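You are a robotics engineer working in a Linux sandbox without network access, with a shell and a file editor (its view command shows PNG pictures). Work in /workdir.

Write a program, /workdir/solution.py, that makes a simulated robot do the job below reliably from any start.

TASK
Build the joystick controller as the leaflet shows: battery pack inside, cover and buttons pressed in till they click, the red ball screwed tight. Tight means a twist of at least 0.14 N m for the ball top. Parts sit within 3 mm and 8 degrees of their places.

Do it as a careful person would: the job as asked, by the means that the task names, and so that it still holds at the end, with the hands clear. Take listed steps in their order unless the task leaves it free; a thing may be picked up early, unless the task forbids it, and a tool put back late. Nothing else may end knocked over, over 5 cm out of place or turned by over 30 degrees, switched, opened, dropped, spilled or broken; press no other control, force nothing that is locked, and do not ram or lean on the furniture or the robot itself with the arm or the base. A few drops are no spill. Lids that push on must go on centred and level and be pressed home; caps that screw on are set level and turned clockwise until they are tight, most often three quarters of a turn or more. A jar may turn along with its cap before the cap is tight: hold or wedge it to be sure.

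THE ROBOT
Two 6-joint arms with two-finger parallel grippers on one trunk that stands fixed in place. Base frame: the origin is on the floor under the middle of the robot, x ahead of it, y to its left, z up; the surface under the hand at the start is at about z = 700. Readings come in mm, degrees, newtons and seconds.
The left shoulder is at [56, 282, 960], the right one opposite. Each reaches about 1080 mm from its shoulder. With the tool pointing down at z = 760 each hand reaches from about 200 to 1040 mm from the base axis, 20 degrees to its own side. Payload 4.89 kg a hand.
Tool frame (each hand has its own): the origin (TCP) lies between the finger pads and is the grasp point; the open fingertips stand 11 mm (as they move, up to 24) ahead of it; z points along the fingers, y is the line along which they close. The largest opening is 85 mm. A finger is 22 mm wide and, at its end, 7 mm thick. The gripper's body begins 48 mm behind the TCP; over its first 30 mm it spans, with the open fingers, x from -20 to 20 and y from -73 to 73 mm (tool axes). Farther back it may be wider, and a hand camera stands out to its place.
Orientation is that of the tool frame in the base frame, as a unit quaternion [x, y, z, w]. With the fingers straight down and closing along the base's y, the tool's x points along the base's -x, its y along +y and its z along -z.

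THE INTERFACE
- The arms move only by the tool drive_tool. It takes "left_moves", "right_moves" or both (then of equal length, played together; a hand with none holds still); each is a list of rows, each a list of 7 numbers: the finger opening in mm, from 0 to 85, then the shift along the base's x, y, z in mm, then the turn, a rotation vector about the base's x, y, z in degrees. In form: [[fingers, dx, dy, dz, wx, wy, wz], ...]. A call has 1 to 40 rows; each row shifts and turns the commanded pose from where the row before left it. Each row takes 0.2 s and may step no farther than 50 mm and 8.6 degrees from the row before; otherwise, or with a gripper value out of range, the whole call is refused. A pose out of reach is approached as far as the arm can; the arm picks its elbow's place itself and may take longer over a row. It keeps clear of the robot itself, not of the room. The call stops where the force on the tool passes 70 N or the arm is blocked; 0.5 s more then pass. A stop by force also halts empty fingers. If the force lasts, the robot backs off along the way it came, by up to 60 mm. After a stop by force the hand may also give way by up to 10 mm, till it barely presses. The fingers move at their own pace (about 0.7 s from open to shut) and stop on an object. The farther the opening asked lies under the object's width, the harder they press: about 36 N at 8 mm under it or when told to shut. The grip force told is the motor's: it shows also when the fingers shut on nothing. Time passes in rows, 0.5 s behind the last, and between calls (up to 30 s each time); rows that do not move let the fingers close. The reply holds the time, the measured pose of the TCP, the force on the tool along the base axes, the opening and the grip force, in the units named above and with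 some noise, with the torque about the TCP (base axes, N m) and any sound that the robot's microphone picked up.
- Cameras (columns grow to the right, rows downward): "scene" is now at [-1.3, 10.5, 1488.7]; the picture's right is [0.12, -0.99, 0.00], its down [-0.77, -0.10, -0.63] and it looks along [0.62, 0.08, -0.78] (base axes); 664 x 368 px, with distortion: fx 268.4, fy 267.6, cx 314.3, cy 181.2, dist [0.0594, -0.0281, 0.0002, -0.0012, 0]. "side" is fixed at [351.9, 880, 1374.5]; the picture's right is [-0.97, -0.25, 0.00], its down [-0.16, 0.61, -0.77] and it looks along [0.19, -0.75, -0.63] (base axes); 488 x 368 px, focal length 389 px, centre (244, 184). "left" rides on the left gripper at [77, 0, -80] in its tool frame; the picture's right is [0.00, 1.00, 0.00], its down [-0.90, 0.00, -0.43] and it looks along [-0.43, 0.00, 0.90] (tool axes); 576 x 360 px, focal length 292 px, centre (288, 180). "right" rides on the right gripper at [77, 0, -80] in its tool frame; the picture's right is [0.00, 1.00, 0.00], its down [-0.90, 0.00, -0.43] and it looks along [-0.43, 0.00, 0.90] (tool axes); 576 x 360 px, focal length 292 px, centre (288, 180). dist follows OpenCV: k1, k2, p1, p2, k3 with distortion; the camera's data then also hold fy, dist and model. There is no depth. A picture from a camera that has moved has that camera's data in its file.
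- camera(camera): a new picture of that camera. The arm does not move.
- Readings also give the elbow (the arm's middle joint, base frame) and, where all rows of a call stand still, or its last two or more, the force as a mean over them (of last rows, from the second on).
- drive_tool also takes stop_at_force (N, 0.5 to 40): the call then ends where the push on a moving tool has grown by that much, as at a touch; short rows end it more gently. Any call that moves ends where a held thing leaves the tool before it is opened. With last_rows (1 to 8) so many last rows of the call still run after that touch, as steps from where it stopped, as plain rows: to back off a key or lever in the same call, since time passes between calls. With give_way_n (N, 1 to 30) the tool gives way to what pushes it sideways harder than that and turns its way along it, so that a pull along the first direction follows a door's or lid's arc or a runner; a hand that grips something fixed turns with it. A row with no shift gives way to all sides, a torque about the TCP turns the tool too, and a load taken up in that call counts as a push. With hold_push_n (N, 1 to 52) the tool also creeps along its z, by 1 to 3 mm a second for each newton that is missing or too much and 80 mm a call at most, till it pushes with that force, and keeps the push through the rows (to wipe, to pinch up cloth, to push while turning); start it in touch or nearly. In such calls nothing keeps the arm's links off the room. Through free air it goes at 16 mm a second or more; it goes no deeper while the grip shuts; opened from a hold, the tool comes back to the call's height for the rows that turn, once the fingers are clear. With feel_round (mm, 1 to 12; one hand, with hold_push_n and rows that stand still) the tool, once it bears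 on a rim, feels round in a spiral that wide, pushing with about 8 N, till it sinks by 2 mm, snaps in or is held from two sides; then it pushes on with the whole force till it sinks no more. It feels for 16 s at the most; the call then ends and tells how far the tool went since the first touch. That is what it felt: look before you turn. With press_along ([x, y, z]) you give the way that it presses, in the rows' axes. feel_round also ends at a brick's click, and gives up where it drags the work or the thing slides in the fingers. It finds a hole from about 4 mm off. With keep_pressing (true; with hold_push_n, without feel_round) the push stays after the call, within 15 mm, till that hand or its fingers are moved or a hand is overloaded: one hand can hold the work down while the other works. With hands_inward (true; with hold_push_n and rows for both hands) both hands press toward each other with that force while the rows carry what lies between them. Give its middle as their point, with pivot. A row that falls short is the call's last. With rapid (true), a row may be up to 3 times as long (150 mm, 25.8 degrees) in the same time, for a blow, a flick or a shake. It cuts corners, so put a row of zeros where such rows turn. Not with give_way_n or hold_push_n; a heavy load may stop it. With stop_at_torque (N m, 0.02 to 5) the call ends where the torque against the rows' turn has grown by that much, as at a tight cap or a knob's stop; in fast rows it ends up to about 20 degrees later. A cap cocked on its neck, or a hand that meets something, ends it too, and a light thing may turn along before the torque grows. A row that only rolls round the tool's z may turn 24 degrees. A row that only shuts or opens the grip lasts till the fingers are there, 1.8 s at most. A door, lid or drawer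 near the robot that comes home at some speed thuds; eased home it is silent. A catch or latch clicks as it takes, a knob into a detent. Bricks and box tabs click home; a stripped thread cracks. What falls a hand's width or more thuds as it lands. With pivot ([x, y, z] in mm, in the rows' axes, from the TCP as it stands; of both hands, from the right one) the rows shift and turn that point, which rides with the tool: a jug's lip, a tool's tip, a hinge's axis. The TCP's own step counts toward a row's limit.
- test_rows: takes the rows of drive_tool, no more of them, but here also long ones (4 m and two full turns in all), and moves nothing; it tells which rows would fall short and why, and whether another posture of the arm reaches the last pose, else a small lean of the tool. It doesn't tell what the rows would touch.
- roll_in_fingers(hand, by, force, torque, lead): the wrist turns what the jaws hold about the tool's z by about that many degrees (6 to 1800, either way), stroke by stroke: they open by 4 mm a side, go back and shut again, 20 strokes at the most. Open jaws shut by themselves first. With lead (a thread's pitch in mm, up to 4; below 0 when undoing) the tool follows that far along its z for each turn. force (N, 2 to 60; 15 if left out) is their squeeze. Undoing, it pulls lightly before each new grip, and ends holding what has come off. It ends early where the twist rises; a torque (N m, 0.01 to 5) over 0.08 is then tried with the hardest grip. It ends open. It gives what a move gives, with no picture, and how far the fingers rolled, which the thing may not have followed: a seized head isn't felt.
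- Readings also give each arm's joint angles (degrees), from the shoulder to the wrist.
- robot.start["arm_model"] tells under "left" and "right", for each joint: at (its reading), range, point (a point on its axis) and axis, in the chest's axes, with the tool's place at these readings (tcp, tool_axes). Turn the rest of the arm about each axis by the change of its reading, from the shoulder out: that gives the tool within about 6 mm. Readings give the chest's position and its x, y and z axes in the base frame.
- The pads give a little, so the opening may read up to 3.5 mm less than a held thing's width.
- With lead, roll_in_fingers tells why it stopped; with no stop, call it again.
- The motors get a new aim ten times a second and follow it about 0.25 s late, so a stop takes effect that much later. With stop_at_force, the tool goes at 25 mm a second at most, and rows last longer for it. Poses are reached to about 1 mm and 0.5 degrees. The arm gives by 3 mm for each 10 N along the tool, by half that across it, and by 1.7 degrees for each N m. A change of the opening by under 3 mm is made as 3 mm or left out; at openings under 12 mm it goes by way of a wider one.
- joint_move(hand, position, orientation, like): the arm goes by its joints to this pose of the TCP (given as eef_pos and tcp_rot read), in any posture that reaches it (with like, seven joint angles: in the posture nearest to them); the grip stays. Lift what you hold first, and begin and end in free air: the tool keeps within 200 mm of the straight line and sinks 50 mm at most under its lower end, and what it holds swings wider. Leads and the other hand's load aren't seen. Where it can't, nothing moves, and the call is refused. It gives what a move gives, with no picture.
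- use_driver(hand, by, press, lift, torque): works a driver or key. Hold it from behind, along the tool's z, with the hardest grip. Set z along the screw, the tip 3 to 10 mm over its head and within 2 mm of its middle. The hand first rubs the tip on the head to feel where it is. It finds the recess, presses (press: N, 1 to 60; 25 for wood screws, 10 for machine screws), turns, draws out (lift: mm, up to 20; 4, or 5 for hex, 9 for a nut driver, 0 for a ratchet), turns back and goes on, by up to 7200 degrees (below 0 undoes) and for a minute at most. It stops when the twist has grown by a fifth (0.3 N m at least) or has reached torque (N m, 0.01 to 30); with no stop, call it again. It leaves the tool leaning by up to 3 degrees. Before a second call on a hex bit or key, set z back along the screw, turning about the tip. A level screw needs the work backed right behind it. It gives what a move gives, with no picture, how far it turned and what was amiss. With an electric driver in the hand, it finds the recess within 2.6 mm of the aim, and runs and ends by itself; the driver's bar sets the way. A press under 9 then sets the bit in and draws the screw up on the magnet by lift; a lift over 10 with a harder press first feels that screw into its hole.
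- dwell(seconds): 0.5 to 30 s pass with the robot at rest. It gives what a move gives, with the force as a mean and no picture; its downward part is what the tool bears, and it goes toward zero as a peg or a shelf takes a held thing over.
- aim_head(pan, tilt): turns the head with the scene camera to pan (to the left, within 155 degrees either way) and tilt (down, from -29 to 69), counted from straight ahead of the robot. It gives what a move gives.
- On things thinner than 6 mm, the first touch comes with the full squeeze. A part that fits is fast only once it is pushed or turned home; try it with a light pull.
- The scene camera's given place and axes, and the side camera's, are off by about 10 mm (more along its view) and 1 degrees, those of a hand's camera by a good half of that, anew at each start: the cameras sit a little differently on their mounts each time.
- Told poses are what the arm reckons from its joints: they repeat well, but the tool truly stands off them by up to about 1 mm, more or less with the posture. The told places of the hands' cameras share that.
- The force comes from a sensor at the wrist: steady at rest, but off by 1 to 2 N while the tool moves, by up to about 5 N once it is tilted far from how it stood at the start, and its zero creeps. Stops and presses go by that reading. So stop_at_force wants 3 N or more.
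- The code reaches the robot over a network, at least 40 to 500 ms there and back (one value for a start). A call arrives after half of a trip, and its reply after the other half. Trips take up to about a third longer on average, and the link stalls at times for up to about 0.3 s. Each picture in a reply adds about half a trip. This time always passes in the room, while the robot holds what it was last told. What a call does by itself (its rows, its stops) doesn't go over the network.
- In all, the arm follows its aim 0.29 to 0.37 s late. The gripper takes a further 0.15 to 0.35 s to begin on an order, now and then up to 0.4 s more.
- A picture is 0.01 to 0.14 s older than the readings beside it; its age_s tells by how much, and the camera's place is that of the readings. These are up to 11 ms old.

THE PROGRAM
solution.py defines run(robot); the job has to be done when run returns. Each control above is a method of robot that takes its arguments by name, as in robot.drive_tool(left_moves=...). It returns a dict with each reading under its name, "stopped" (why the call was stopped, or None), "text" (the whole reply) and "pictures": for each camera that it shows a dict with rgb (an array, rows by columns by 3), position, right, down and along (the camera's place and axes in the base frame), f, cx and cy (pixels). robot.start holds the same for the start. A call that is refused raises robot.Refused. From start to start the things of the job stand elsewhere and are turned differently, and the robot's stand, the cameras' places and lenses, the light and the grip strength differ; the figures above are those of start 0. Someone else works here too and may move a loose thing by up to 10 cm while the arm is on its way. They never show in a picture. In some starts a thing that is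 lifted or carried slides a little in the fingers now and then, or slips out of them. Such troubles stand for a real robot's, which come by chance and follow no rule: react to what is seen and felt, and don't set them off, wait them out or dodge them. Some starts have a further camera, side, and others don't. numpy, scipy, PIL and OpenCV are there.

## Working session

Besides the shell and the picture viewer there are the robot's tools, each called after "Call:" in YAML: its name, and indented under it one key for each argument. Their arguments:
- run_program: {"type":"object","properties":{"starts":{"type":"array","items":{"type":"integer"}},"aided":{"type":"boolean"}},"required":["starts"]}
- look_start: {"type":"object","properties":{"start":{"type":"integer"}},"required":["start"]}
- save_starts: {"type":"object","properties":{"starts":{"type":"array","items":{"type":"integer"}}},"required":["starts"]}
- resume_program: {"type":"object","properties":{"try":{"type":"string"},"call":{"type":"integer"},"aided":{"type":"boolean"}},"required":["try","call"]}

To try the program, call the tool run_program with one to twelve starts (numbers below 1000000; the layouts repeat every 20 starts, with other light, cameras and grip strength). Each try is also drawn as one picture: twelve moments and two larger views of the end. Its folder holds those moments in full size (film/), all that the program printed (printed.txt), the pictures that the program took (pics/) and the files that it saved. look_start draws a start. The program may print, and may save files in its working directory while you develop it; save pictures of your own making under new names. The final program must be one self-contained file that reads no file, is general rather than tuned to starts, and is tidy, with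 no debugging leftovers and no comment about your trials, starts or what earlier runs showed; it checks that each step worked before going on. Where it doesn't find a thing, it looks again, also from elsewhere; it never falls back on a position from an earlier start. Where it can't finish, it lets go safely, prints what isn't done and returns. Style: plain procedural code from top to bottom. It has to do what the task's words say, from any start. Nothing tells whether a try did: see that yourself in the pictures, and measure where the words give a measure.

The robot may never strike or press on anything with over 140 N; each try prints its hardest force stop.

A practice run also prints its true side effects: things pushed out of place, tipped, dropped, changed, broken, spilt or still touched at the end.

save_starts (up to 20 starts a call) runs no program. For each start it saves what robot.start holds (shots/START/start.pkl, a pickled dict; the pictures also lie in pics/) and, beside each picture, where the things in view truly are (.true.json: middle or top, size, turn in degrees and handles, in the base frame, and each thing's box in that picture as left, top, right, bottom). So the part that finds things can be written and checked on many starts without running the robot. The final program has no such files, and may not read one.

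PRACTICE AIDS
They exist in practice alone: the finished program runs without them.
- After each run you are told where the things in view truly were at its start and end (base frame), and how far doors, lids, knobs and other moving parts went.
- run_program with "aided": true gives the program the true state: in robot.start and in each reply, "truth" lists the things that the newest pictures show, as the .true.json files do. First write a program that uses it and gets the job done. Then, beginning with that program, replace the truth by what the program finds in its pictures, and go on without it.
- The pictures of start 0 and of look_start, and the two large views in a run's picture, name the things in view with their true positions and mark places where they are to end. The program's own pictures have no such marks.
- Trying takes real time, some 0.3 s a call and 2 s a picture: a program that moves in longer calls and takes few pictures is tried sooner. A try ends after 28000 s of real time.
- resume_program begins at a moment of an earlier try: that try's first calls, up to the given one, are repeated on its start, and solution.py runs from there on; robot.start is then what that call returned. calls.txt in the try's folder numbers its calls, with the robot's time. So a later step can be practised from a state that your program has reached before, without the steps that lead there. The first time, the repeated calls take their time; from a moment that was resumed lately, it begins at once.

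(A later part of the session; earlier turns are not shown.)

Call:
run_program:
  starts: [1,12]
  aided: true

```text
start 1: the program ran to its end; ended at 1141 s after 705 calls; force stops 0; side effects: none; picture: runs/019_start1/film.png
truly, at the start (base frame, mm): battery pack middle [690.0, 275.0, 717.0], turned -90.0 degrees; lever sleeve middle [498.0, 428.0, 716.0], turned -140.0 degrees; dust washer middle [585.0, 235.0, 714.0], turned -90.0 degrees; red arcade button middle [648.0, -240.0, 721.0], turned 176.0 degrees; yellow arcade button middle [778.0, -330.0, 721.0], turned 176.0 degrees; green arcade button middle [716.0, -245.0, 721.0], turned 176.0 degrees; blue arcade button middle [710.0, -325.0, 721.0], turned 176.0 degrees; orange arcade button middle [642.0, -320.0, 721.0], turned 176.0 degrees; teal arcade button middle [580.0, -235.0, 721.0], turned 176.0 degrees; small white arcade button middle [574.0, -315.0, 721.0], turned 176.0 degrees; small pink arcade button middle [783.0, -250.0, 721.0], turned 176.0 degrees; battery cover middle [770.0, 275.0, 714.0], turned -90.0 degrees; ball top middle [637.0, 275.0, 721.0], turned -180.0 degrees; button tray middle [679.0, -282.0, 706.0], turned -94.0 degrees; lever parts tray middle [675.0, 275.0, 708.0], turned -90.0 degrees; joystick controller case middle [690.0, 0.0, 748.0], turned -90.0 degrees
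truly, at the end (base frame, mm): battery pack middle [690.0, 275.0, 717.0], turned -90.0 degrees; lever sleeve middle [498.0, 428.0, 716.0], turned -140.0 degrees; dust washer middle [585.0, 235.0, 714.0], turned -90.0 degrees; red arcade button middle [692.0, -12.0, 747.0], turned -117.0 degrees; yellow arcade button middle [846.0, -344.0, 716.0], turned 171.0 degrees; green arcade button middle [692.0, -100.0, 747.0], turned 170.0 degrees; blue arcade button middle [638.0, -12.0, 747.0], turned 45.0 degrees; orange arcade button middle [648.0, -56.0, 747.0], turned 80.0 degrees; teal arcade button middle [638.0, -100.0, 747.0], turned -118.0 degrees; small white arcade button middle [758.0, -45.0, 747.0], turned 117.0 degrees; small pink arcade button middle [741.0, -245.0, 718.0], turned 178.0 degrees; battery cover middle [770.0, 275.0, 714.0], turned -90.0 degrees; ball top middle [637.0, 275.0, 721.0], turned -180.0 degrees; button tray middle [679.0, -282.0, 706.0], turned -94.0 degrees; lever parts tray middle [675.0, 275.0, 708.0], turned -90.0 degrees
GIVEUP the pink would not go in
GIVEUP the yellow is not to be found
The controller is built.
cpu 78 s, pictures 168

start 12: the program ran to its end; ended at 1603 s after 1112 calls; force stops 0; side effects: none; picture: runs/019_start12/film.png
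truly, at the start (base frame, mm): battery pack middle [690.0, 275.0, 717.0], turned -90.0 degrees; lever sleeve middle [585.0, 315.0, 721.0], turned -90.0 degrees; dust washer middle [585.0, 235.0, 714.0], turned -90.0 degrees; red arcade button middle [641.0, -246.0, 721.0], turned -174.0 degrees; yellow arcade button middle [785.0, -313.0, 721.0], turned -174.0 degrees; green arcade button middle [709.0, -240.0, 721.0], turned -174.0 degrees; blue arcade button middle [717.0, -319.0, 721.0], turned -174.0 degrees; orange arcade button middle [649.0, -326.0, 721.0], turned -174.0 degrees; teal arcade button middle [574.0, -253.0, 721.0], turned -174.0 degrees; small white arcade button middle [581.0, -333.0, 721.0], turned -174.0 degrees; small pink arcade button middle [777.0, -233.0, 721.0], turned -174.0 degrees; battery cover middle [770.0, 275.0, 714.0], turned -90.0 degrees; ball top middle [637.0, 275.0, 721.0], turned -180.0 degrees; lever parts tray middle [675.0, 275.0, 708.0], turned -90.0 degrees; button tray middle [679.0, -283.0, 706.0], turned -84.0 degrees; game chip middle [860.0, 350.0, 703.0], turned 90.0 degrees
truly, at the end (base frame, mm): battery pack middle [690.0, 275.0, 717.0], turned -90.0 degrees; lever sleeve middle [585.0, 315.0, 721.0], turned -90.0 degrees; dust washer middle [585.0, 235.0, 714.0], turned -90.0 degrees; red arcade button middle [727.0, -108.0, 769.0], turned -95.0 degrees; yellow arcade button middle [703.0, -56.0, 747.0], turned -79.0 degrees; green arcade button middle [693.0, -100.0, 747.0], turned -9.0 degrees; blue arcade button middle [639.0, -12.0, 747.0], turned -171.0 degrees; orange arcade button middle [649.0, -56.0, 747.0], turned 171.0 degrees; teal arcade button middle [639.0, -100.0, 747.0], turned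 80.0 degrees; small white arcade button middle [640.0, -355.0, 718.0], turned -144.0 degrees; small pink arcade button middle [759.0, -94.0, 747.0], turned -8.0 degrees; battery cover middle [770.0, 275.0, 714.0], turned -90.0 degrees; ball top middle [637.0, 275.0, 721.0], turned -180.0 degrees; button tray middle [679.0, -283.0, 706.0], turned -84.0 degrees; lever parts tray middle [675.0, 275.0, 708.0], turned -90.0 degrees
GIVEUP the white would not go in
GIVEUP the red is not to be found
The controller is built.
cpu 173 s, pictures 305
```

```bash
cd /workdir; python3 dev/sumlog.py '019*' | tr '|' '\n'
```

```text
runs/019_start1 
 white: 4p T [drop 0.30 lean 0] LOSE Lfail 2p lying0.12 TURN_OVER 2p T PUT_DOWN 1p lying0.12 TURN_OVER 2p T PUT_DOWN 3p T 1p L H 1p s=0.83 
 pink: 2p Tfail 3p T [drop 0.00 lean 0] LOSE Lfail 1p lying0.12 TURN_OVER 1p Tfail 1p lying0.12 TURN_OVER 1p Tfail 1p lying0.12 TURN_OVER 1p Tfail 1p lying0.12 TURN_OVER 1p Tfail 1p lying0.12 TURN_OVER 1p Tfail 1p lying0.12 TURN_OVER 1p Tfail 1p lying0.12 TURN_OVER 1p Tfail 1p lying0.12 TURN_OVER 1p Tfail 1p lying0.12 TURN_OVER 1p Tfail 1p lying0.12 TURN_OVER 1p Tfail 
 red: 3p T [drop 0.75 lean 0] LOSE Lfail 1p s=None 16p lying0.12 TURN_OVER 2p T PUT_DOWN 1p lying0.12 TURN_OVER 2p T PUT_DOWN 3p T 1p L H 1p s=0.35 
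 yellow: 3p T [drop 0.20 lean 55] LOSE Lfail 18p 
 green: 3p T [drop 0.50 lean 0] LOSE Lfail 4p T 1p L H 1p s=0.79 
 blue: 3p T [drop 0.45 lean 0] LOSE Lfail 2p lying0.12 TURN_OVER 2p T PUT_DOWN 1p lying0.12 TURN_OVER 2p T PUT_DOWN 3p T 1p L H 1p s=0.62 
 orange: 3p T [drop 0.85 lean 0] LOSE Lfail 1p s=None 4p lying-1. TURN_OVER 2p T PUT_DOWN 11p lying-1. TURN_OVER 2p T PUT_DOWN 1p lying0.12 TURN_OVER 1p Tfail 1p lying0.12 TURN_OVER 2p T PUT_DOWN 3p T 1p L H 1p s=0.21 
 teal: 3p T [drop 0.10 lean 45] LOSE Lfail 4p T 1p L H 1p s=0.29
    sits 0.8 [] 0.3 [] 0.7 0.6 0.2 0.2 
 feel []
runs/019_start12 
 white: 4p T [drop 0.30 lean 0] LOSE Lfail 12p lying0.12 TURN_OVER 1p Tfail 14p lying0.12 TURN_OVER 1p Tfail 9p lying0.12 TURN_OVER 1p Tfail 14p lying0.12 TURN_OVER 1p Tfail 13p lying0.12 TURN_OVER 1p Tfail 16p T 1p L H 1p s=None 1p s=None 3p T 1p L H 1p s=None 1p s=None 3p T 1p L H 1p s=None 1p s=None 3p T 1p L H 1p s=None 1p s=None 3p T 1p f L H 1p s=None 1p s=None 3p T 1p L H 1p s=None 
 pink: 22p Tfail 12p T 1p L H 1p s=0.97 
 red: 3p T [drop 0.75 lean 0] LOSE Lfail 1p s=None 16p lying-1. TURN_OVER 1p Tfail 1p s=None 15p lying-1. TURN_OVER 1p Tfail 1p s=None 22p 
 yellow: 3p T [drop 0.20 lean 55] THUD LOSE Lfail 3p T 1p L H 1p s=1.30 
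 green: 3p T [drop 0.50 lean 0] LOSE Lfail 2p lying0.12 TURN_OVER 2p T PUT_DOWN 1p lying0.12 TURN_OVER 2p T PUT_DOWN 3p T 2p SLID 2p SLID PUT_DOWN Lfail 3p T 1p SLID 3p PUT_DOWN Lfail 3p T 1p L H 1p s=1.54 
 blue: 3p T [drop 0.45 lean 0] LOSE Lfail 4p T 1p L H 1p s=0.44 
 orange: 2p Tfail 3p T [drop 0.85 lean 0] LOSE Lfail 1p s=None 2p lying0.12 TURN_OVER 2p T PUT_DOWN 1p lying0.12 TURN_OVER 2p T PUT_DOWN 3p T 1p L H 1p s=1.30 
 teal: 3p T [drop 0.10 lean 45] THUD LOSE Lfail 2p lying0.12 TURN_OVER 2p T PUT_DOWN 1p lying0.12 TURN_OVER 2p T PUT_DOWN 3p T 1p L H 1p s=0.88
    sits Non 0.9 Non 1.3 1.5 0.4 1.3 0.8 
 feel ['white']
```

```bash
cd /workdir && cat > dev/sec.sh <<'EOF'
#!/bin/bash
# sec.sh run name [grep pattern] [max lines]
sed -n "/> fit_in  $2/,/< fit_in/p" runs/$1/log.txt | sed -n '/INDUCED/,$p' | grep -E "${3:-picture|survey|refit|choose|take|lose|GIVE}" | sed 's/ \+/ /g; s/\.0,/,/g; s/\.0\]/]/g' | awk '/picture/{if(p)print p; p=$0; next} /survey|refit/{sub(/< (survey|refit) [a-z]+ =/,""); print p $0; p=""; next} {if(p)print p; p=""; print}' | cut -c1-${5:-170} | head -${4:-30}
EOF
chmod +x dev/sec.sh; dev/sec.sh 019_start1 pink "picture|survey|refit|choose|take|lose|stopped" 16 260; dev/sec.sh 019_start1 red "picture|survey|lose" 19; dev/sec.sh 019_start1 orange "picture|survey|lose|take" 32
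```

```text
 > lose P[ 749.4 -223. 775. ] z[-0. 0. 1.] y0.0
 picture 32 [([756, -247, 718], 171, 82)]  (0.96, P[ 756.6 -231.4 717.4] z[-0. -0.99 0.12] y-90.1)
 < choose_grip pink = (R[ 0. 0. 90.], 42.00)
 > take pink P[ 756.6 -231.4 717.4] z[-0. -0.99 0.12] y-90.1 view32 R[ 0. 0. 90.] 42.00
 picture 33 [([756, -247, 718], 171, 82)]  (P[ 756.8 -231.7 716.2] z[-0.01 -0.99 0.12] y-90.8, 0.78)
 < take = False
 picture 34 [([756, -247, 718], 171, 82)]  (0.98, P[ 756.8 -231.6 715.1] z[-0. -0.99 0.12] y-90.1)
 < choose_grip pink = (R[ 0. 0. 90.], 42.00)
 > take pink P[ 756.8 -231.6 715.1] z[-0. -0.99 0.12] y-90.1 view34 R[ 0. 0. 90.] 42.00
 picture 35 [([756, -247, 718], 171, 82)]  (P[ 756.8 -231.8 716.2] z[-0.01 -0.99 0.12] y-90.7, 0.77)
 < take = False
 picture 36 [([756, -247, 718], 171, 82)]  (0.95, P[ 756.2 -231.6 715.9] z[ 0.01 -0.99 0.12] y-89.4)
 < choose_grip pink = (R[ 0. -0. -89.], 42.00)
 > take pink P[ 756.2 -231.6 715.9] z[ 0.01 -0.99 0.12] y-89.4 view36 R[ 0. -0. -89.] 42.00
 picture 37 [([756, -247, 718], 171, 82)]  (P[ 756.8 -231.7 716.2] z[-0.01 -0.99 0.12] y-90.6, 0.73)
 < take = False
 > lose P[688.1 -37.6 775.5] z[0. 0.01 1. ] y0.1
 picture 55 [([759, 61, 759], -8, 64)]
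 picture 56 [([759, 61, 759], -8, 64)]  (0.63, P[768.5 53.6 768.5] z[-0.98 0.12 0.12] y-187.2)
 picture 57 [([759, 61, 759], -8, 64)]  (0.68, P[772.5 60. 765.2] z[-0.99 0.01 0.12] y-180.3)
 picture 58 [([759, 61, 759], -8, 64)]  (0.78, P[769.2 56.2 770. ] z[-0.99 0.08 0.12] y-184.7)
 picture 59 [([759, 61, 759], -8, 64)]  (0.71, P[772.6 60. 765.3] z[-0.99 0. 0.12] y-180.2)
 picture 60 [([759, 61, 759], -8, 64)]  (0.59, P[ 746.4 -235.5 703.5] z[0. 0. 1.] y0.0)
 picture 61 [([759, 61, 759], -8, 64)]  (0.00, None)
 picture 62 [([759, 61, 759], -8, 64)]  (0.53, P[772.9 54.2 763.6] z[-0.97 0.21 0.12] y-192.1)
 picture 63 [([759, 61, 759], -8, 64)]  (0.67, P[772.8 60.3 765.3] z[-0.99 0.01 0.12] y-180.5)
 picture 64 [([759, 61, 759], -8, 64)]  (0.75, P[748. 58.8 784.4] z[-0. -0. -1.] y-0.0)
 picture 65 [([759, 61, 759], -8, 64)]  (0.71, P[772.4 60.6 765.2] z[-0.99 -0.01 0.12] y-179.4)
 picture 66 [([759, 61, 759], -8, 64)]  (0.78, P[773.1 60.3 766.6] z[-0.99 0.01 0.12] y-180.5)
 picture 67 [([759, 61, 759], -8, 64)]  (0.65, P[772.8 60.6 765.7] z[-0.99 0.01 0.12] y-180.5)
 picture 68 [([759, 61, 759], -8, 64)]  (0.71, P[770.3 56.9 764.7] z[-0.99 0.04 0.12] y-182.5)
 picture 69 [([759, 61, 759], -8, 64)]  (0.69, P[772.6 60. 765.2] z[-0.99 0.01 0.12] y-180.6)
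 picture 70 [([759, 61, 759], -8, 64)]  (0.58, P[775.2 47.3 765.2] z[-0.92 0.36 0.12] y-201.4)
 picture 71 [([759, 61, 759], -8, 64)]  (0.66, P[772.7 59.6 765.3] z[-0.99 0.02 0.12] y-181.0)
 picture 72 [([759, 61, 759], -8, 64)]
 > lose P[647.8 -82.7 775.1] z[-0. 0. 1.] y-0.2
 picture 130 [([645, -155, 716], -171, 180)]
 picture 131 [([645, -155, 716], -171, 180)]  (0.43, P[ 645.2 -155.5 705.6] z[-0. 0. 1.] y-0.0)
 picture 132 [([645, -155, 716], -171, 180)]  (0.75, P[ 645.6 -156.3 728.5] z[ 0. 0. -1.] y0.0)
 picture 133 [([645, -155, 716], -171, 180)]  (0.66, P[ 643.6 -155.4 704.2] z[0. 0. 1.] y0.0)
 picture 134 [([645, -155, 716], -171, 180)]  (0.83, P[ 646.1 -156.5 727.8] z[ 0. 0. -1.] y0.0)
 > take orange P[ 646.1 -156.5 727.8] z[ 0. 0. -1.] y0.0 view134 R[ 0. 0. 90.] 48.00
 picture 135 [([645, -155, 716], -171, 180)]
 picture 136 [([645, -155, 716], -171, 180)]
 < take = True
 picture 137 [([474, -2, 716], -171, 180)]  (0.74, P[472.6 -2.2 700. ] z[-0. -0. 1.] y0.0)
 picture 138 [([474, -2, 716], -171, 180)]  (0.89, P[474.4 -2.2 732.1] z[-0. 0. -1.] y0.0)
 picture 139 [([474, -2, 716], -171, 180)]  (0.75, P[472.5 -2. 700.4] z[-0. 0. 1.] y0.0)
 picture 140 [([474, -2, 716], -171, 180)]  (0.81, P[474.8 -1.9 729.9] z[ 0. 0. -1.] y0.0)
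 picture 141 [([474, -2, 716], -171, 180)]  (0.75, P[472.2 -2. 700.2] z[-0. 0. 1.] y0.0)
 picture 142 [([474, -2, 716], -171, 180)]  (1.01, P[474.4 -2.1 702.9] z[ 0. -0. 1.] y0.0)
 picture 143 [([474, -2, 716], -171, 180)]  (0.76, P[472.2 -2. 700.4] z[-0. -0. 1.] y0.0)
 picture 144 [([474, -2, 716], -171, 180)]  (0.88, P[474.9 -1.8 731.6] z[-0. 0. -1.] y0.0)
 picture 145 [([474, -2, 716], -171, 180)]  (0.73, P[472.5 -2.2 700.4] z[-0. 0. 1.] y0.0)
 picture 146 [([474, -2, 716], -171, 180)]  (0.82, P[474.6 -0.7 703.5] z[-0. -0. 1.] y0.0)
 picture 147 [([474, -2, 716], -171, 180)]  (0.81, P[474.2 -2.4 730.5] z[ 0. 0. -1.] y0.0)
 > take orange P[474.2 -2.4 730.5] z[ 0. 0. -1.] y90.0 view147 R[-27. -0. -90.] 49.00
 picture 148 [([474, -2, 716], -171, 180)]
 picture 149 [([474, -2, 716], -171, 180)]
 < take = True
 picture 150 [([475, -4, 716], 179, 82)]  (0.92, P[474.5 -19.8 717.9] z[0.01 0.99 0.12] y89.7)
 > take orange P[474.5 -19.8 717.9] z[0.01 0.99 0.12] y89.7 view150 R[-20. 0. -90.] 49.00
 picture 151 [([475, -4, 716], 179, 82)]
 < take = False
 picture 152 [([475, -4, 716], 179, 82)]  (0.87, P[474.4 -19.7 718.3] z[0.01 0.99 0.12] y89.2)
 > take orange P[474.4 -19.7 718.3] z[0.01 0.99 0.12] y89.2 view152 R[-20. 0. -91.] 49.00
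 picture 153 [([475, -4, 716], 179, 82)]
```

```bash
cd /workdir && wc -l src/*.py && ls dev runs 2>/dev/null | head -150
```

```text
  106 src/1_model.py
  215 src/2_geometry.py
  131 src/3_case.py
  204 src/4_parts.py
  200 src/5_motion.py
  523 src/6_steps.py
 1379 total
dev:
_all.py
aided.py
base.py
build.sh
cal0.py
cal1.py
exp_head.py
hook.py
mounts.pkl
only_lever.py
plan1.py
sec.sh
sumlog.py
t1.py
t10.py
t2.py
t3.py
t30.py
t31.py
t32.py
t33.py
t4.py
t5.py
t6.py
t7.py
t8.py
t9.py
trouble.py
util.py

runs:
002_start1
003_start0
004_start0
005_start0
006_start0
007_start0
008_start0
009_start1
009_start2
009_start3
009_start4
009_start5
009_start6
010_start10
010_start11
010_start12
010_start13
010_start14
010_start7
010_start8
010_start9
011_start0
011_start5
012_start1
013_start1
013_start5
014_start1
015_start1
016_start1
017_start11
017_start4
017_start7
017_start9
018_start0
018_start12
018_start13
018_start15
018_start2
018_start3
018_start6
018_start8
019_start1
019_start12
```

```bash
cd /workdir && cat src/1_model.py src/2_*.py
```

```text
"""Builds the joystick controller of the leaflet. Lengths are in mm, angles in degrees, forces in N."""
import cv2
import numpy as np
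from scipy.spatial.transform import Rotation

UP = np.array([0.0, 0.0, 1.0])
TOOL_DOWN = np.diag([-1.0, 1.0, -1.0])
CAMERA_AT = np.array([77.0, 0.0, -80.0])
CAMERA_AXES = np.array([[0.0, -0.903, -0.4297], [1.0, 0.0, 0.0], [0.0, -0.4297, 0.903]])
PAD_HALF_WIDTH = 11.0
ARM_BASE = (60.0, 420.0)
ARM_REACH = 890.0
SIDE = {"left": 1.0, "right": -1.0}
FARTHEST_LEAN = 63.0

TABLE_Z = 700.0
TABLE_TINT = np.array([0.39, 0.0, -0.42])
TRAY_FLOOR = 5.0
RAIL_TOP = 13.0

# How well a part's shape and colour have to suit a picture, on a scale up to about 1.
SURE = 0.8
LIKELY = 0.6
POSSIBLE = 0.5

# The peak twists (N m) at which a last stroke on the ball ends; the lower ones serve a grip that slips.
TWISTS = (0.45, 0.3, 0.2)

# The case's frame lies in the middle of its panel: x away from the player, y to the left.
CASE_HEIGHT = 53.0
CASE_HALF = (95.0, 135.0)
WELL = (68.0, 70.0)
WELL_HALF = (15.8, 29.8)
SHAFT = (-25.0, 78.0)
SHAFT_HEIGHT = 43.0
DIAL_RADIUS = 45.35
HOLES = {
    "white": (68.0, -45.0, 11.85), "pink": (68.0, -95.0, 11.85),
    "red": (2.0, -12.0, 14.75), "yellow": (12.0, -56.0, 14.75), "green": (2.0, -100.0, 14.75),
    "blue": (-52.0, -12.0, 14.75), "orange": (-42.0, -56.0, 14.75), "teal": (-52.0, -100.0, 14.75),
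}

# A solid is ("box", middle, half sizes), ("drum", middle, (radius, bore, half height))
# or ("ball", middle, (radius, 0, height of the middle over its flat foot)).
CASE_SOLIDS = [("box", (0, 0, -CASE_HEIGHT / 2), CASE_HALF + (CASE_HEIGHT / 2,)),
               ("drum", SHAFT + (SHAFT_HEIGHT / 2,), (4.5, 0, SHAFT_HEIGHT / 2))]

# The parts in the leaflet's order. A part's frame lies in the middle of its foot, z up; the fingers close along y.
#   solids, height  its shape
#   rests           the turns about y at which it can lie
#   period          the turn about z after which it looks the same (0: any turn)
#   colour          the ranges of its hue, its saturation and its brightness against the table
#   clear           the share of its edges that a good picture shows
#   hand            the hand that fits it
#   grip            the width between the fingers, the height gripped and the height of the fingertips
#   fallen_grip     the same for a part that has fallen over, where it differs
#   seat            its foot's place in the case's frame
#   entry           its foot's height over the panel where it meets the case
#   sink, within    how far the hand leads it in from there, and the depth that shows that it has gone in
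#   ending          what fastens it
BIG_BUTTON = dict(
    solids=[("drum", (0, 0, 10.7), (14.0, 0, 10.7)), ("drum", (0, 0, 23.5), (16.8, 0, 2.1)),
            ("drum", (0, 0, 28.1), (11.9, 0, 2.5))],
    height=32.0, rests=(0, 83, 180), period=0, clear=0.75,
    hand="right", grip=(34.0, 21.0, 14.0), entry=0.0, sink=9.0, within=5.0, ending="click")
SMALL_BUTTON = dict(
    BIG_BUTTON, grip=(28.0, 21.0, 14.0),
    solids=[("drum", (0, 0, 10.7), (10.9, 0, 10.7)), ("drum", (0, 0, 23.5), (13.8, 0, 2.1)),
            ("drum", (0, 0, 28.1), (9.1, 0, 2.5))])
PARTS = {
    "battery": dict(
        solids=[("box", (0, 0, 12.0), (14.7, 28.5, 11.7))],
        height=24.0, rests=(0, 90), period=180, colour=((-150, -110), (0.6, 9), (-0.7, 9)), clear=0.88,
        hand="left", grip=(58.0, 12.0, 9.0), seat=WELL + (-30.0,), entry=0.0, sink=7.0, within=3.5, ending="push"),
    "cover": dict(
        solids=[("box", (0, 0, 2.0), (15.0, 29.0, 2.0)), ("box", (0, 0, 5.0), (20.8, 34.9, 1.0)),
                ("box", (0, 0, 11.5), (5.1, 19.6, 5.5))],
        height=18.0, rests=(0, 143, 180), period=180, colour=((-180, 180), (0, 0.2), (-0.45, 0.2)), clear=0.75,
        hand="left", grip=(40.0, 12.0, 7.5), fallen_grip=(70.0, 5.0, -4.0),
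        seat=WELL + (-4.0,), entry=0.0, sink=4.0, within=1.5, ending="click"),
    "white": dict(SMALL_BUTTON, colour=((-180, 180), (0, 0.16), (0.3, 9))),
    "pink": dict(SMALL_BUTTON, colour=((2, 32), (0.4, 0.8), (0.35, 9))),
    "red": dict(BIG_BUTTON, colour=((-22, 10), (0.95, 9), (-0.6, 9))),
    "yellow": dict(BIG_BUTTON, colour=((-98, -75), (0.8, 9), (0.1, 9))),
    "green": dict(BIG_BUTTON, colour=((-155, -115), (0.6, 9), (-0.7, 9))),
    "blue": dict(BIG_BUTTON, colour=((105, 155), (0.45, 9), (-0.5, 9))),
    "orange": dict(BIG_BUTTON, colour=((-75, -40), (1.0, 9), (0.3, 9))),
    "teal": dict(BIG_BUTTON, colour=((170, 205), (0.6, 9), (-0.7, 9))),
    "sleeve": dict(
        solids=[("drum", (0, 0, 16.45), (7.0, 4.7, 16.45))],
        height=33.0, rests=(0, 90), period=0, colour=((-180, 180), (0, 0.25), (0.1, 9)), clear=0.92,
        hand="left", grip=(14.0, 22.0, 13.0), seat=SHAFT + (0.0,), entry=SHAFT_HEIGHT, sink=39.0, within=20.0,
        ending=None),
    "washer": dict(
        solids=[("drum", (0, 0, 1.25), (20.0, 7.6, 1.25))],
        height=2.5, rests=(0,), period=0, colour=((-180, 180), (0, 0.24), (-1.15, -0.45)), clear=0.9,
        hand="left", grip=(40.0, 1.2, -5.5), seat=SHAFT + (0.0,), entry=SHAFT_HEIGHT, sink=33.0, within=16.0,
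        ending=None),
    "ball": dict(
        solids=[("ball", (0, 0, 14.5), (17.4, 0, 14.5))],
        height=32.0, rests=(0,), period=0, colour=((-22, 10), (1.1, 9), (-0.7, 9)), clear=0.95,
        hand="left", grip=(35.0, 14.5, 4.0), seat=SHAFT + (33.0,), entry=SHAFT_HEIGHT, sink=6.0, within=1.5,
        ending="screw"),
}
for button, hole in HOLES.items():
    PARTS[button]["seat"] = hole[:2] + (-22.0,)


# ---------------------------------------------------------------- poses and pictures

def turn(vector):
    return Rotation.from_rotvec(np.asarray(vector, float), degrees=True).as_matrix()


def turn_vector(matrix):
    return Rotation.from_matrix(matrix).as_rotvec(degrees=True)


def pose(place, axes=None):
    result = np.eye(4)
    result[:3, 3] = place
    if axes is not None:
        result[:3, :3] = axes
    return result


def apply(frame, points):
    return np.asarray(points, float) @ frame[:3, :3].T + frame[:3, 3]


def inverse(frame):
    return pose(-frame[:3, :3].T @ frame[:3, 3], frame[:3, :3].T)


def nudged(frame, change):
    """The pose shifted by change[:3] and turned about its own origin by change[3:]."""
    return pose(frame[:3, 3] + change[:3], turn(change[3:]) @ frame[:3, :3])


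def unit(vectors):
    return vectors / (np.linalg.norm(vectors, axis=-1, keepdims=True) + 1e-9)


def heading(vector):
    return np.degrees(np.arctan2(vector[1], vector[0]))


def wrapped(angle, period=360.0):
    return (angle + period / 2) % period - period / 2


def tool_axes(yaw=0.0, pitch=0.0):
    """Fingers down, then swung away from the camera's side by pitch and turned by yaw."""
    return turn([0, 0, yaw]) @ turn([0, -pitch, 0]) @ TOOL_DOWN


def fingertip(opening):
    """How far the fingertips stand ahead of the TCP; the fingers swing on 57.5 mm links."""
    return np.sqrt(57.5 ** 2 - (opening / 2 - 5.5) ** 2) - 33.0


def project(view, points):
    local = (np.asarray(points, float) - view["pose"][:3, 3]) @ view["pose"][:3, :3]
    flat = local[..., :2] / np.maximum(local[..., 2:], 1.0)
    r2 = np.minimum((flat ** 2).sum(-1, keepdims=True), 2.5)
    return flat * (1 + view["k"][0] * r2 + view["k"][1] * r2 ** 2) * view["f"] + view["centre"]


def on_plane(view, pixels, z):
    """Where the rays through these pixels meet the level z."""
    bent = (np.asarray(pixels, float) - view["centre"]) / view["f"]
    flat = bent
    for _ in range(4):
        r2 = np.minimum((flat ** 2).sum(-1, keepdims=True), 2.5)
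        flat = bent / (1 + view["k"][0] * r2 + view["k"][1] * r2 ** 2)
    rays = np.concatenate([flat, np.ones_like(flat[..., :1])], -1) @ view["pose"][:3, :3].T
    eye = view["pose"][:3, 3]
    return eye + rays * (z - eye[2]) / np.minimum(rays[..., 2:], -0.02)


def in_picture(view, pixels, margin=3):
    size = np.array(view["rgb"].shape[1::-1])
    return ((pixels > margin) & (pixels < size - margin)).all(-1)


def sample(image, pixels, mode=cv2.INTER_LINEAR):
    grid = np.clip(pixels - 0.5, -1e4, 1e4).astype(np.float32)
    return cv2.remap(image, grid[..., 0], grid[..., 1], mode, borderMode=cv2.BORDER_REPLICATE)


def make_view(picture, tool=None, opening=None, mount=None):
    """A picture with its camera's pose; a hand camera's pose follows from the tool's and the mount."""
    rgb = picture["rgb"].astype(np.float32)
    view = {"rgb": cv2.GaussianBlur(rgb, (0, 0), 0.6), "tool": tool, "opening": opening,
            "f": np.array([picture["f"], picture.get("fy", picture["f"])]),
            "centre": np.array([picture["cx"], picture["cy"]]),
            "k": np.array(picture.get("dist", [0.0, 0.0]))[:2]}
    if tool is None:
        axes = np.array([picture["right"], picture["down"], picture["along"]]).T
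        view["pose"] = pose(picture["position"], axes)
    else:
        view["pose"] = tool @ mount
    return view


# ---------------------------------------------------------------- solids and their edges

def inside(solids, points, margin=0.0):
    hit = np.zeros(points.shape[:-1], bool)
    for kind, middle, size in solids:
        offset = points - middle
        if kind == "box":
            hit |= (np.abs(offset) < np.add(size, margin)).all(-1)
        elif kind == "drum":
            radius = np.hypot(offset[..., 0], offset[..., 1])
            hit |= (radius < size[0] + margin) & (radius >= size[1] - abs(margin) * (size[1] == 0) - margin) \
                & (np.abs(offset[..., 2]) < size[2] + margin)
        else:
            hit |= (np.linalg.norm(offset, axis=-1) < size[0] + margin) & (offset[..., 2] > -size[2] - margin)
    return hit


def circle(middle, radius, spacing=2.0):
    """Points of a level circle and the directions along it, anticlockwise."""
    angles = np.linspace(0, 2 * np.pi, max(12, int(2 * np.pi * radius / spacing)), endpoint=False)
    cos, sin, zero = np.cos(angles), np.sin(angles), np.zeros_like(angles)
    return middle + radius * np.stack([cos, sin, zero], -1), np.stack([-sin, cos, zero], -1)


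def segment(start, end, spacing=2.0):
    start, end = np.asarray(start, float), np.asarray(end, float)
    count = max(1, int(np.linalg.norm(end - start) / spacing))
    shares = (np.arange(count)[:, None] + 1.0) / (count + 1)
    return start + shares * (end - start), np.tile(unit(end - start), (count, 1))


def rectangle(middle, half, spacing=2.0):
    corners = np.array(middle) + np.array([[1, 1, 0], [-1, 1, 0], [-1, -1, 0], [1, -1, 0]]) * [half[0], half[1], 0]
    return joined([segment(corners[i - 1], corners[i], spacing) for i in range(4)])


def joined(lines):
    return np.vstack([line[0] for line in lines]), np.vstack([line[1] for line in lines])


def gripper_solids(opening):
    """The two fingers with their links and the gripper's body, in the tool frame."""
    tip = fingertip(opening)
    solids = [("box", (0, 0, -85), (24, 66, 38))]
    for side in (-1, 1):
        solids.append(("box", (0, side * (opening / 2 + 4), tip - 19), (PAD_HALF_WIDTH, 4, 19)))
        solids.append(("box", (0, side * (opening / 2 + 10), tip - 25), (8, 5, 16)))
        solids.append(("box", (0, side * (opening / 4 + 29), tip - 57), (19, opening / 4 + 14, 19)))
    return solids


def hidden_by(view, points, frame, solids, margin=0.0):
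    """Which points these solids, standing at frame, hide from the camera."""
    local = apply(inverse(frame), points)
    eye = apply(inverse(frame), view["pose"][:3, 3])
    hit = np.zeros(len(points), bool)
    ways = unit(eye - local)
    for solid in solids:
        reach = np.linalg.norm(solid[2]) + 1
        nearest = ((np.asarray(solid[1]) - local) * ways).sum(-1)
        close = np.linalg.norm(local + ways * nearest[:, None] - solid[1], axis=-1) < reach + margin
        if close.any():
            steps = nearest[close, None] + np.linspace(-reach, reach, 40)
            along = local[close, None] + ways[close, None] * steps[..., None]
            hit[close] |= (inside([solid], along, margin) & (steps > 0.5)).any(-1)
    return hit


def in_sight(view, points, covers=()):
    """Which points show in the picture, past the fingers and the covers: (frame, solids) pairs."""
    seen = in_picture(view, project(view, points))
    if view["tool"] is not None:
        covers = list(covers) + [(view["tool"], gripper_solids(view["opening"]))]
    for frame, solids in covers:
        seen[seen] = ~hidden_by(view, points[seen], frame, solids, 1.0)
    return seen


def seek_edges(view, points, ways, reach, ridge=False):
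    """Searches across each line for its edge, or for a bright ridge.

    Returns the pixels found, the directions searched and a weight for each find."""
    pixels = project(view, points)
    along = unit(project(view, points + 0.2 * ways) - pixels)
    across = np.stack([-along[:, 1], along[:, 0]], -1)
    steps = np.arange(-reach - 2.5, reach + 2.51, 0.5)
    line = pixels[:, None] + across[:, None] * steps[:, None]
    profile = sum(sample(view["rgb"], line + side * along[:, None], cv2.INTER_CUBIC) for side in (-1, 0, 1)) / 3
    if ridge:
        bright = profile[..., :2].mean(-1)
        strength = bright[:, 4:-4] - (bright[:, :-8] + bright[:, 8:]) / 2
    else:
        strength = np.linalg.norm(profile[:, 5:-3] - profile[:, 3:-5], axis=-1)
    steps = steps[4:-4]
    before, here, after = strength[:, :-2], strength[:, 1:-1], strength[:, 2:]
    peaks = np.where((here >= before) & (here > after), here, 0) * np.exp(-0.5 * (steps[1:-1] / (reach + 0.5)) ** 2)
    rows, best = np.arange(len(points)), peaks.argmax(1)
    before, here, after = before[rows, best], here[rows, best], after[rows, best]
    shift = np.clip(0.25 * (before - after) / np.minimum(before - 2 * here + after, -1e-6), -0.25, 0.25)
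    weight = np.clip((peaks[rows, best] - 2.5) / 10, 0, 1)
    return pixels + across * (steps[1:-1][best] + shift)[:, None], across, weight


def solve(misfit, doubt, start, softness):
    """Robust Gauss-Newton steps on misfit(x), in pixels, with x held near zero within doubt."""
    x = np.array(start, float)
    base = misfit(x)
    slopes = np.stack([(misfit(x + step) - base) / 0.01 for step in 0.01 * np.eye(len(x))], -1)
    stiffness = np.diag(1.0 / np.asarray(doubt, float) ** 2)
    change = np.zeros(len(x))
    for _ in range(6):
        errors = base + slopes @ change
        weights = 1 / (1 + (errors / softness) ** 2)
        change -= np.linalg.solve(slopes.T @ (weights[:, None] * slopes) + stiffness,
                                  slopes.T @ (weights * errors) + stiffness @ (x + change))
    return x + change
```

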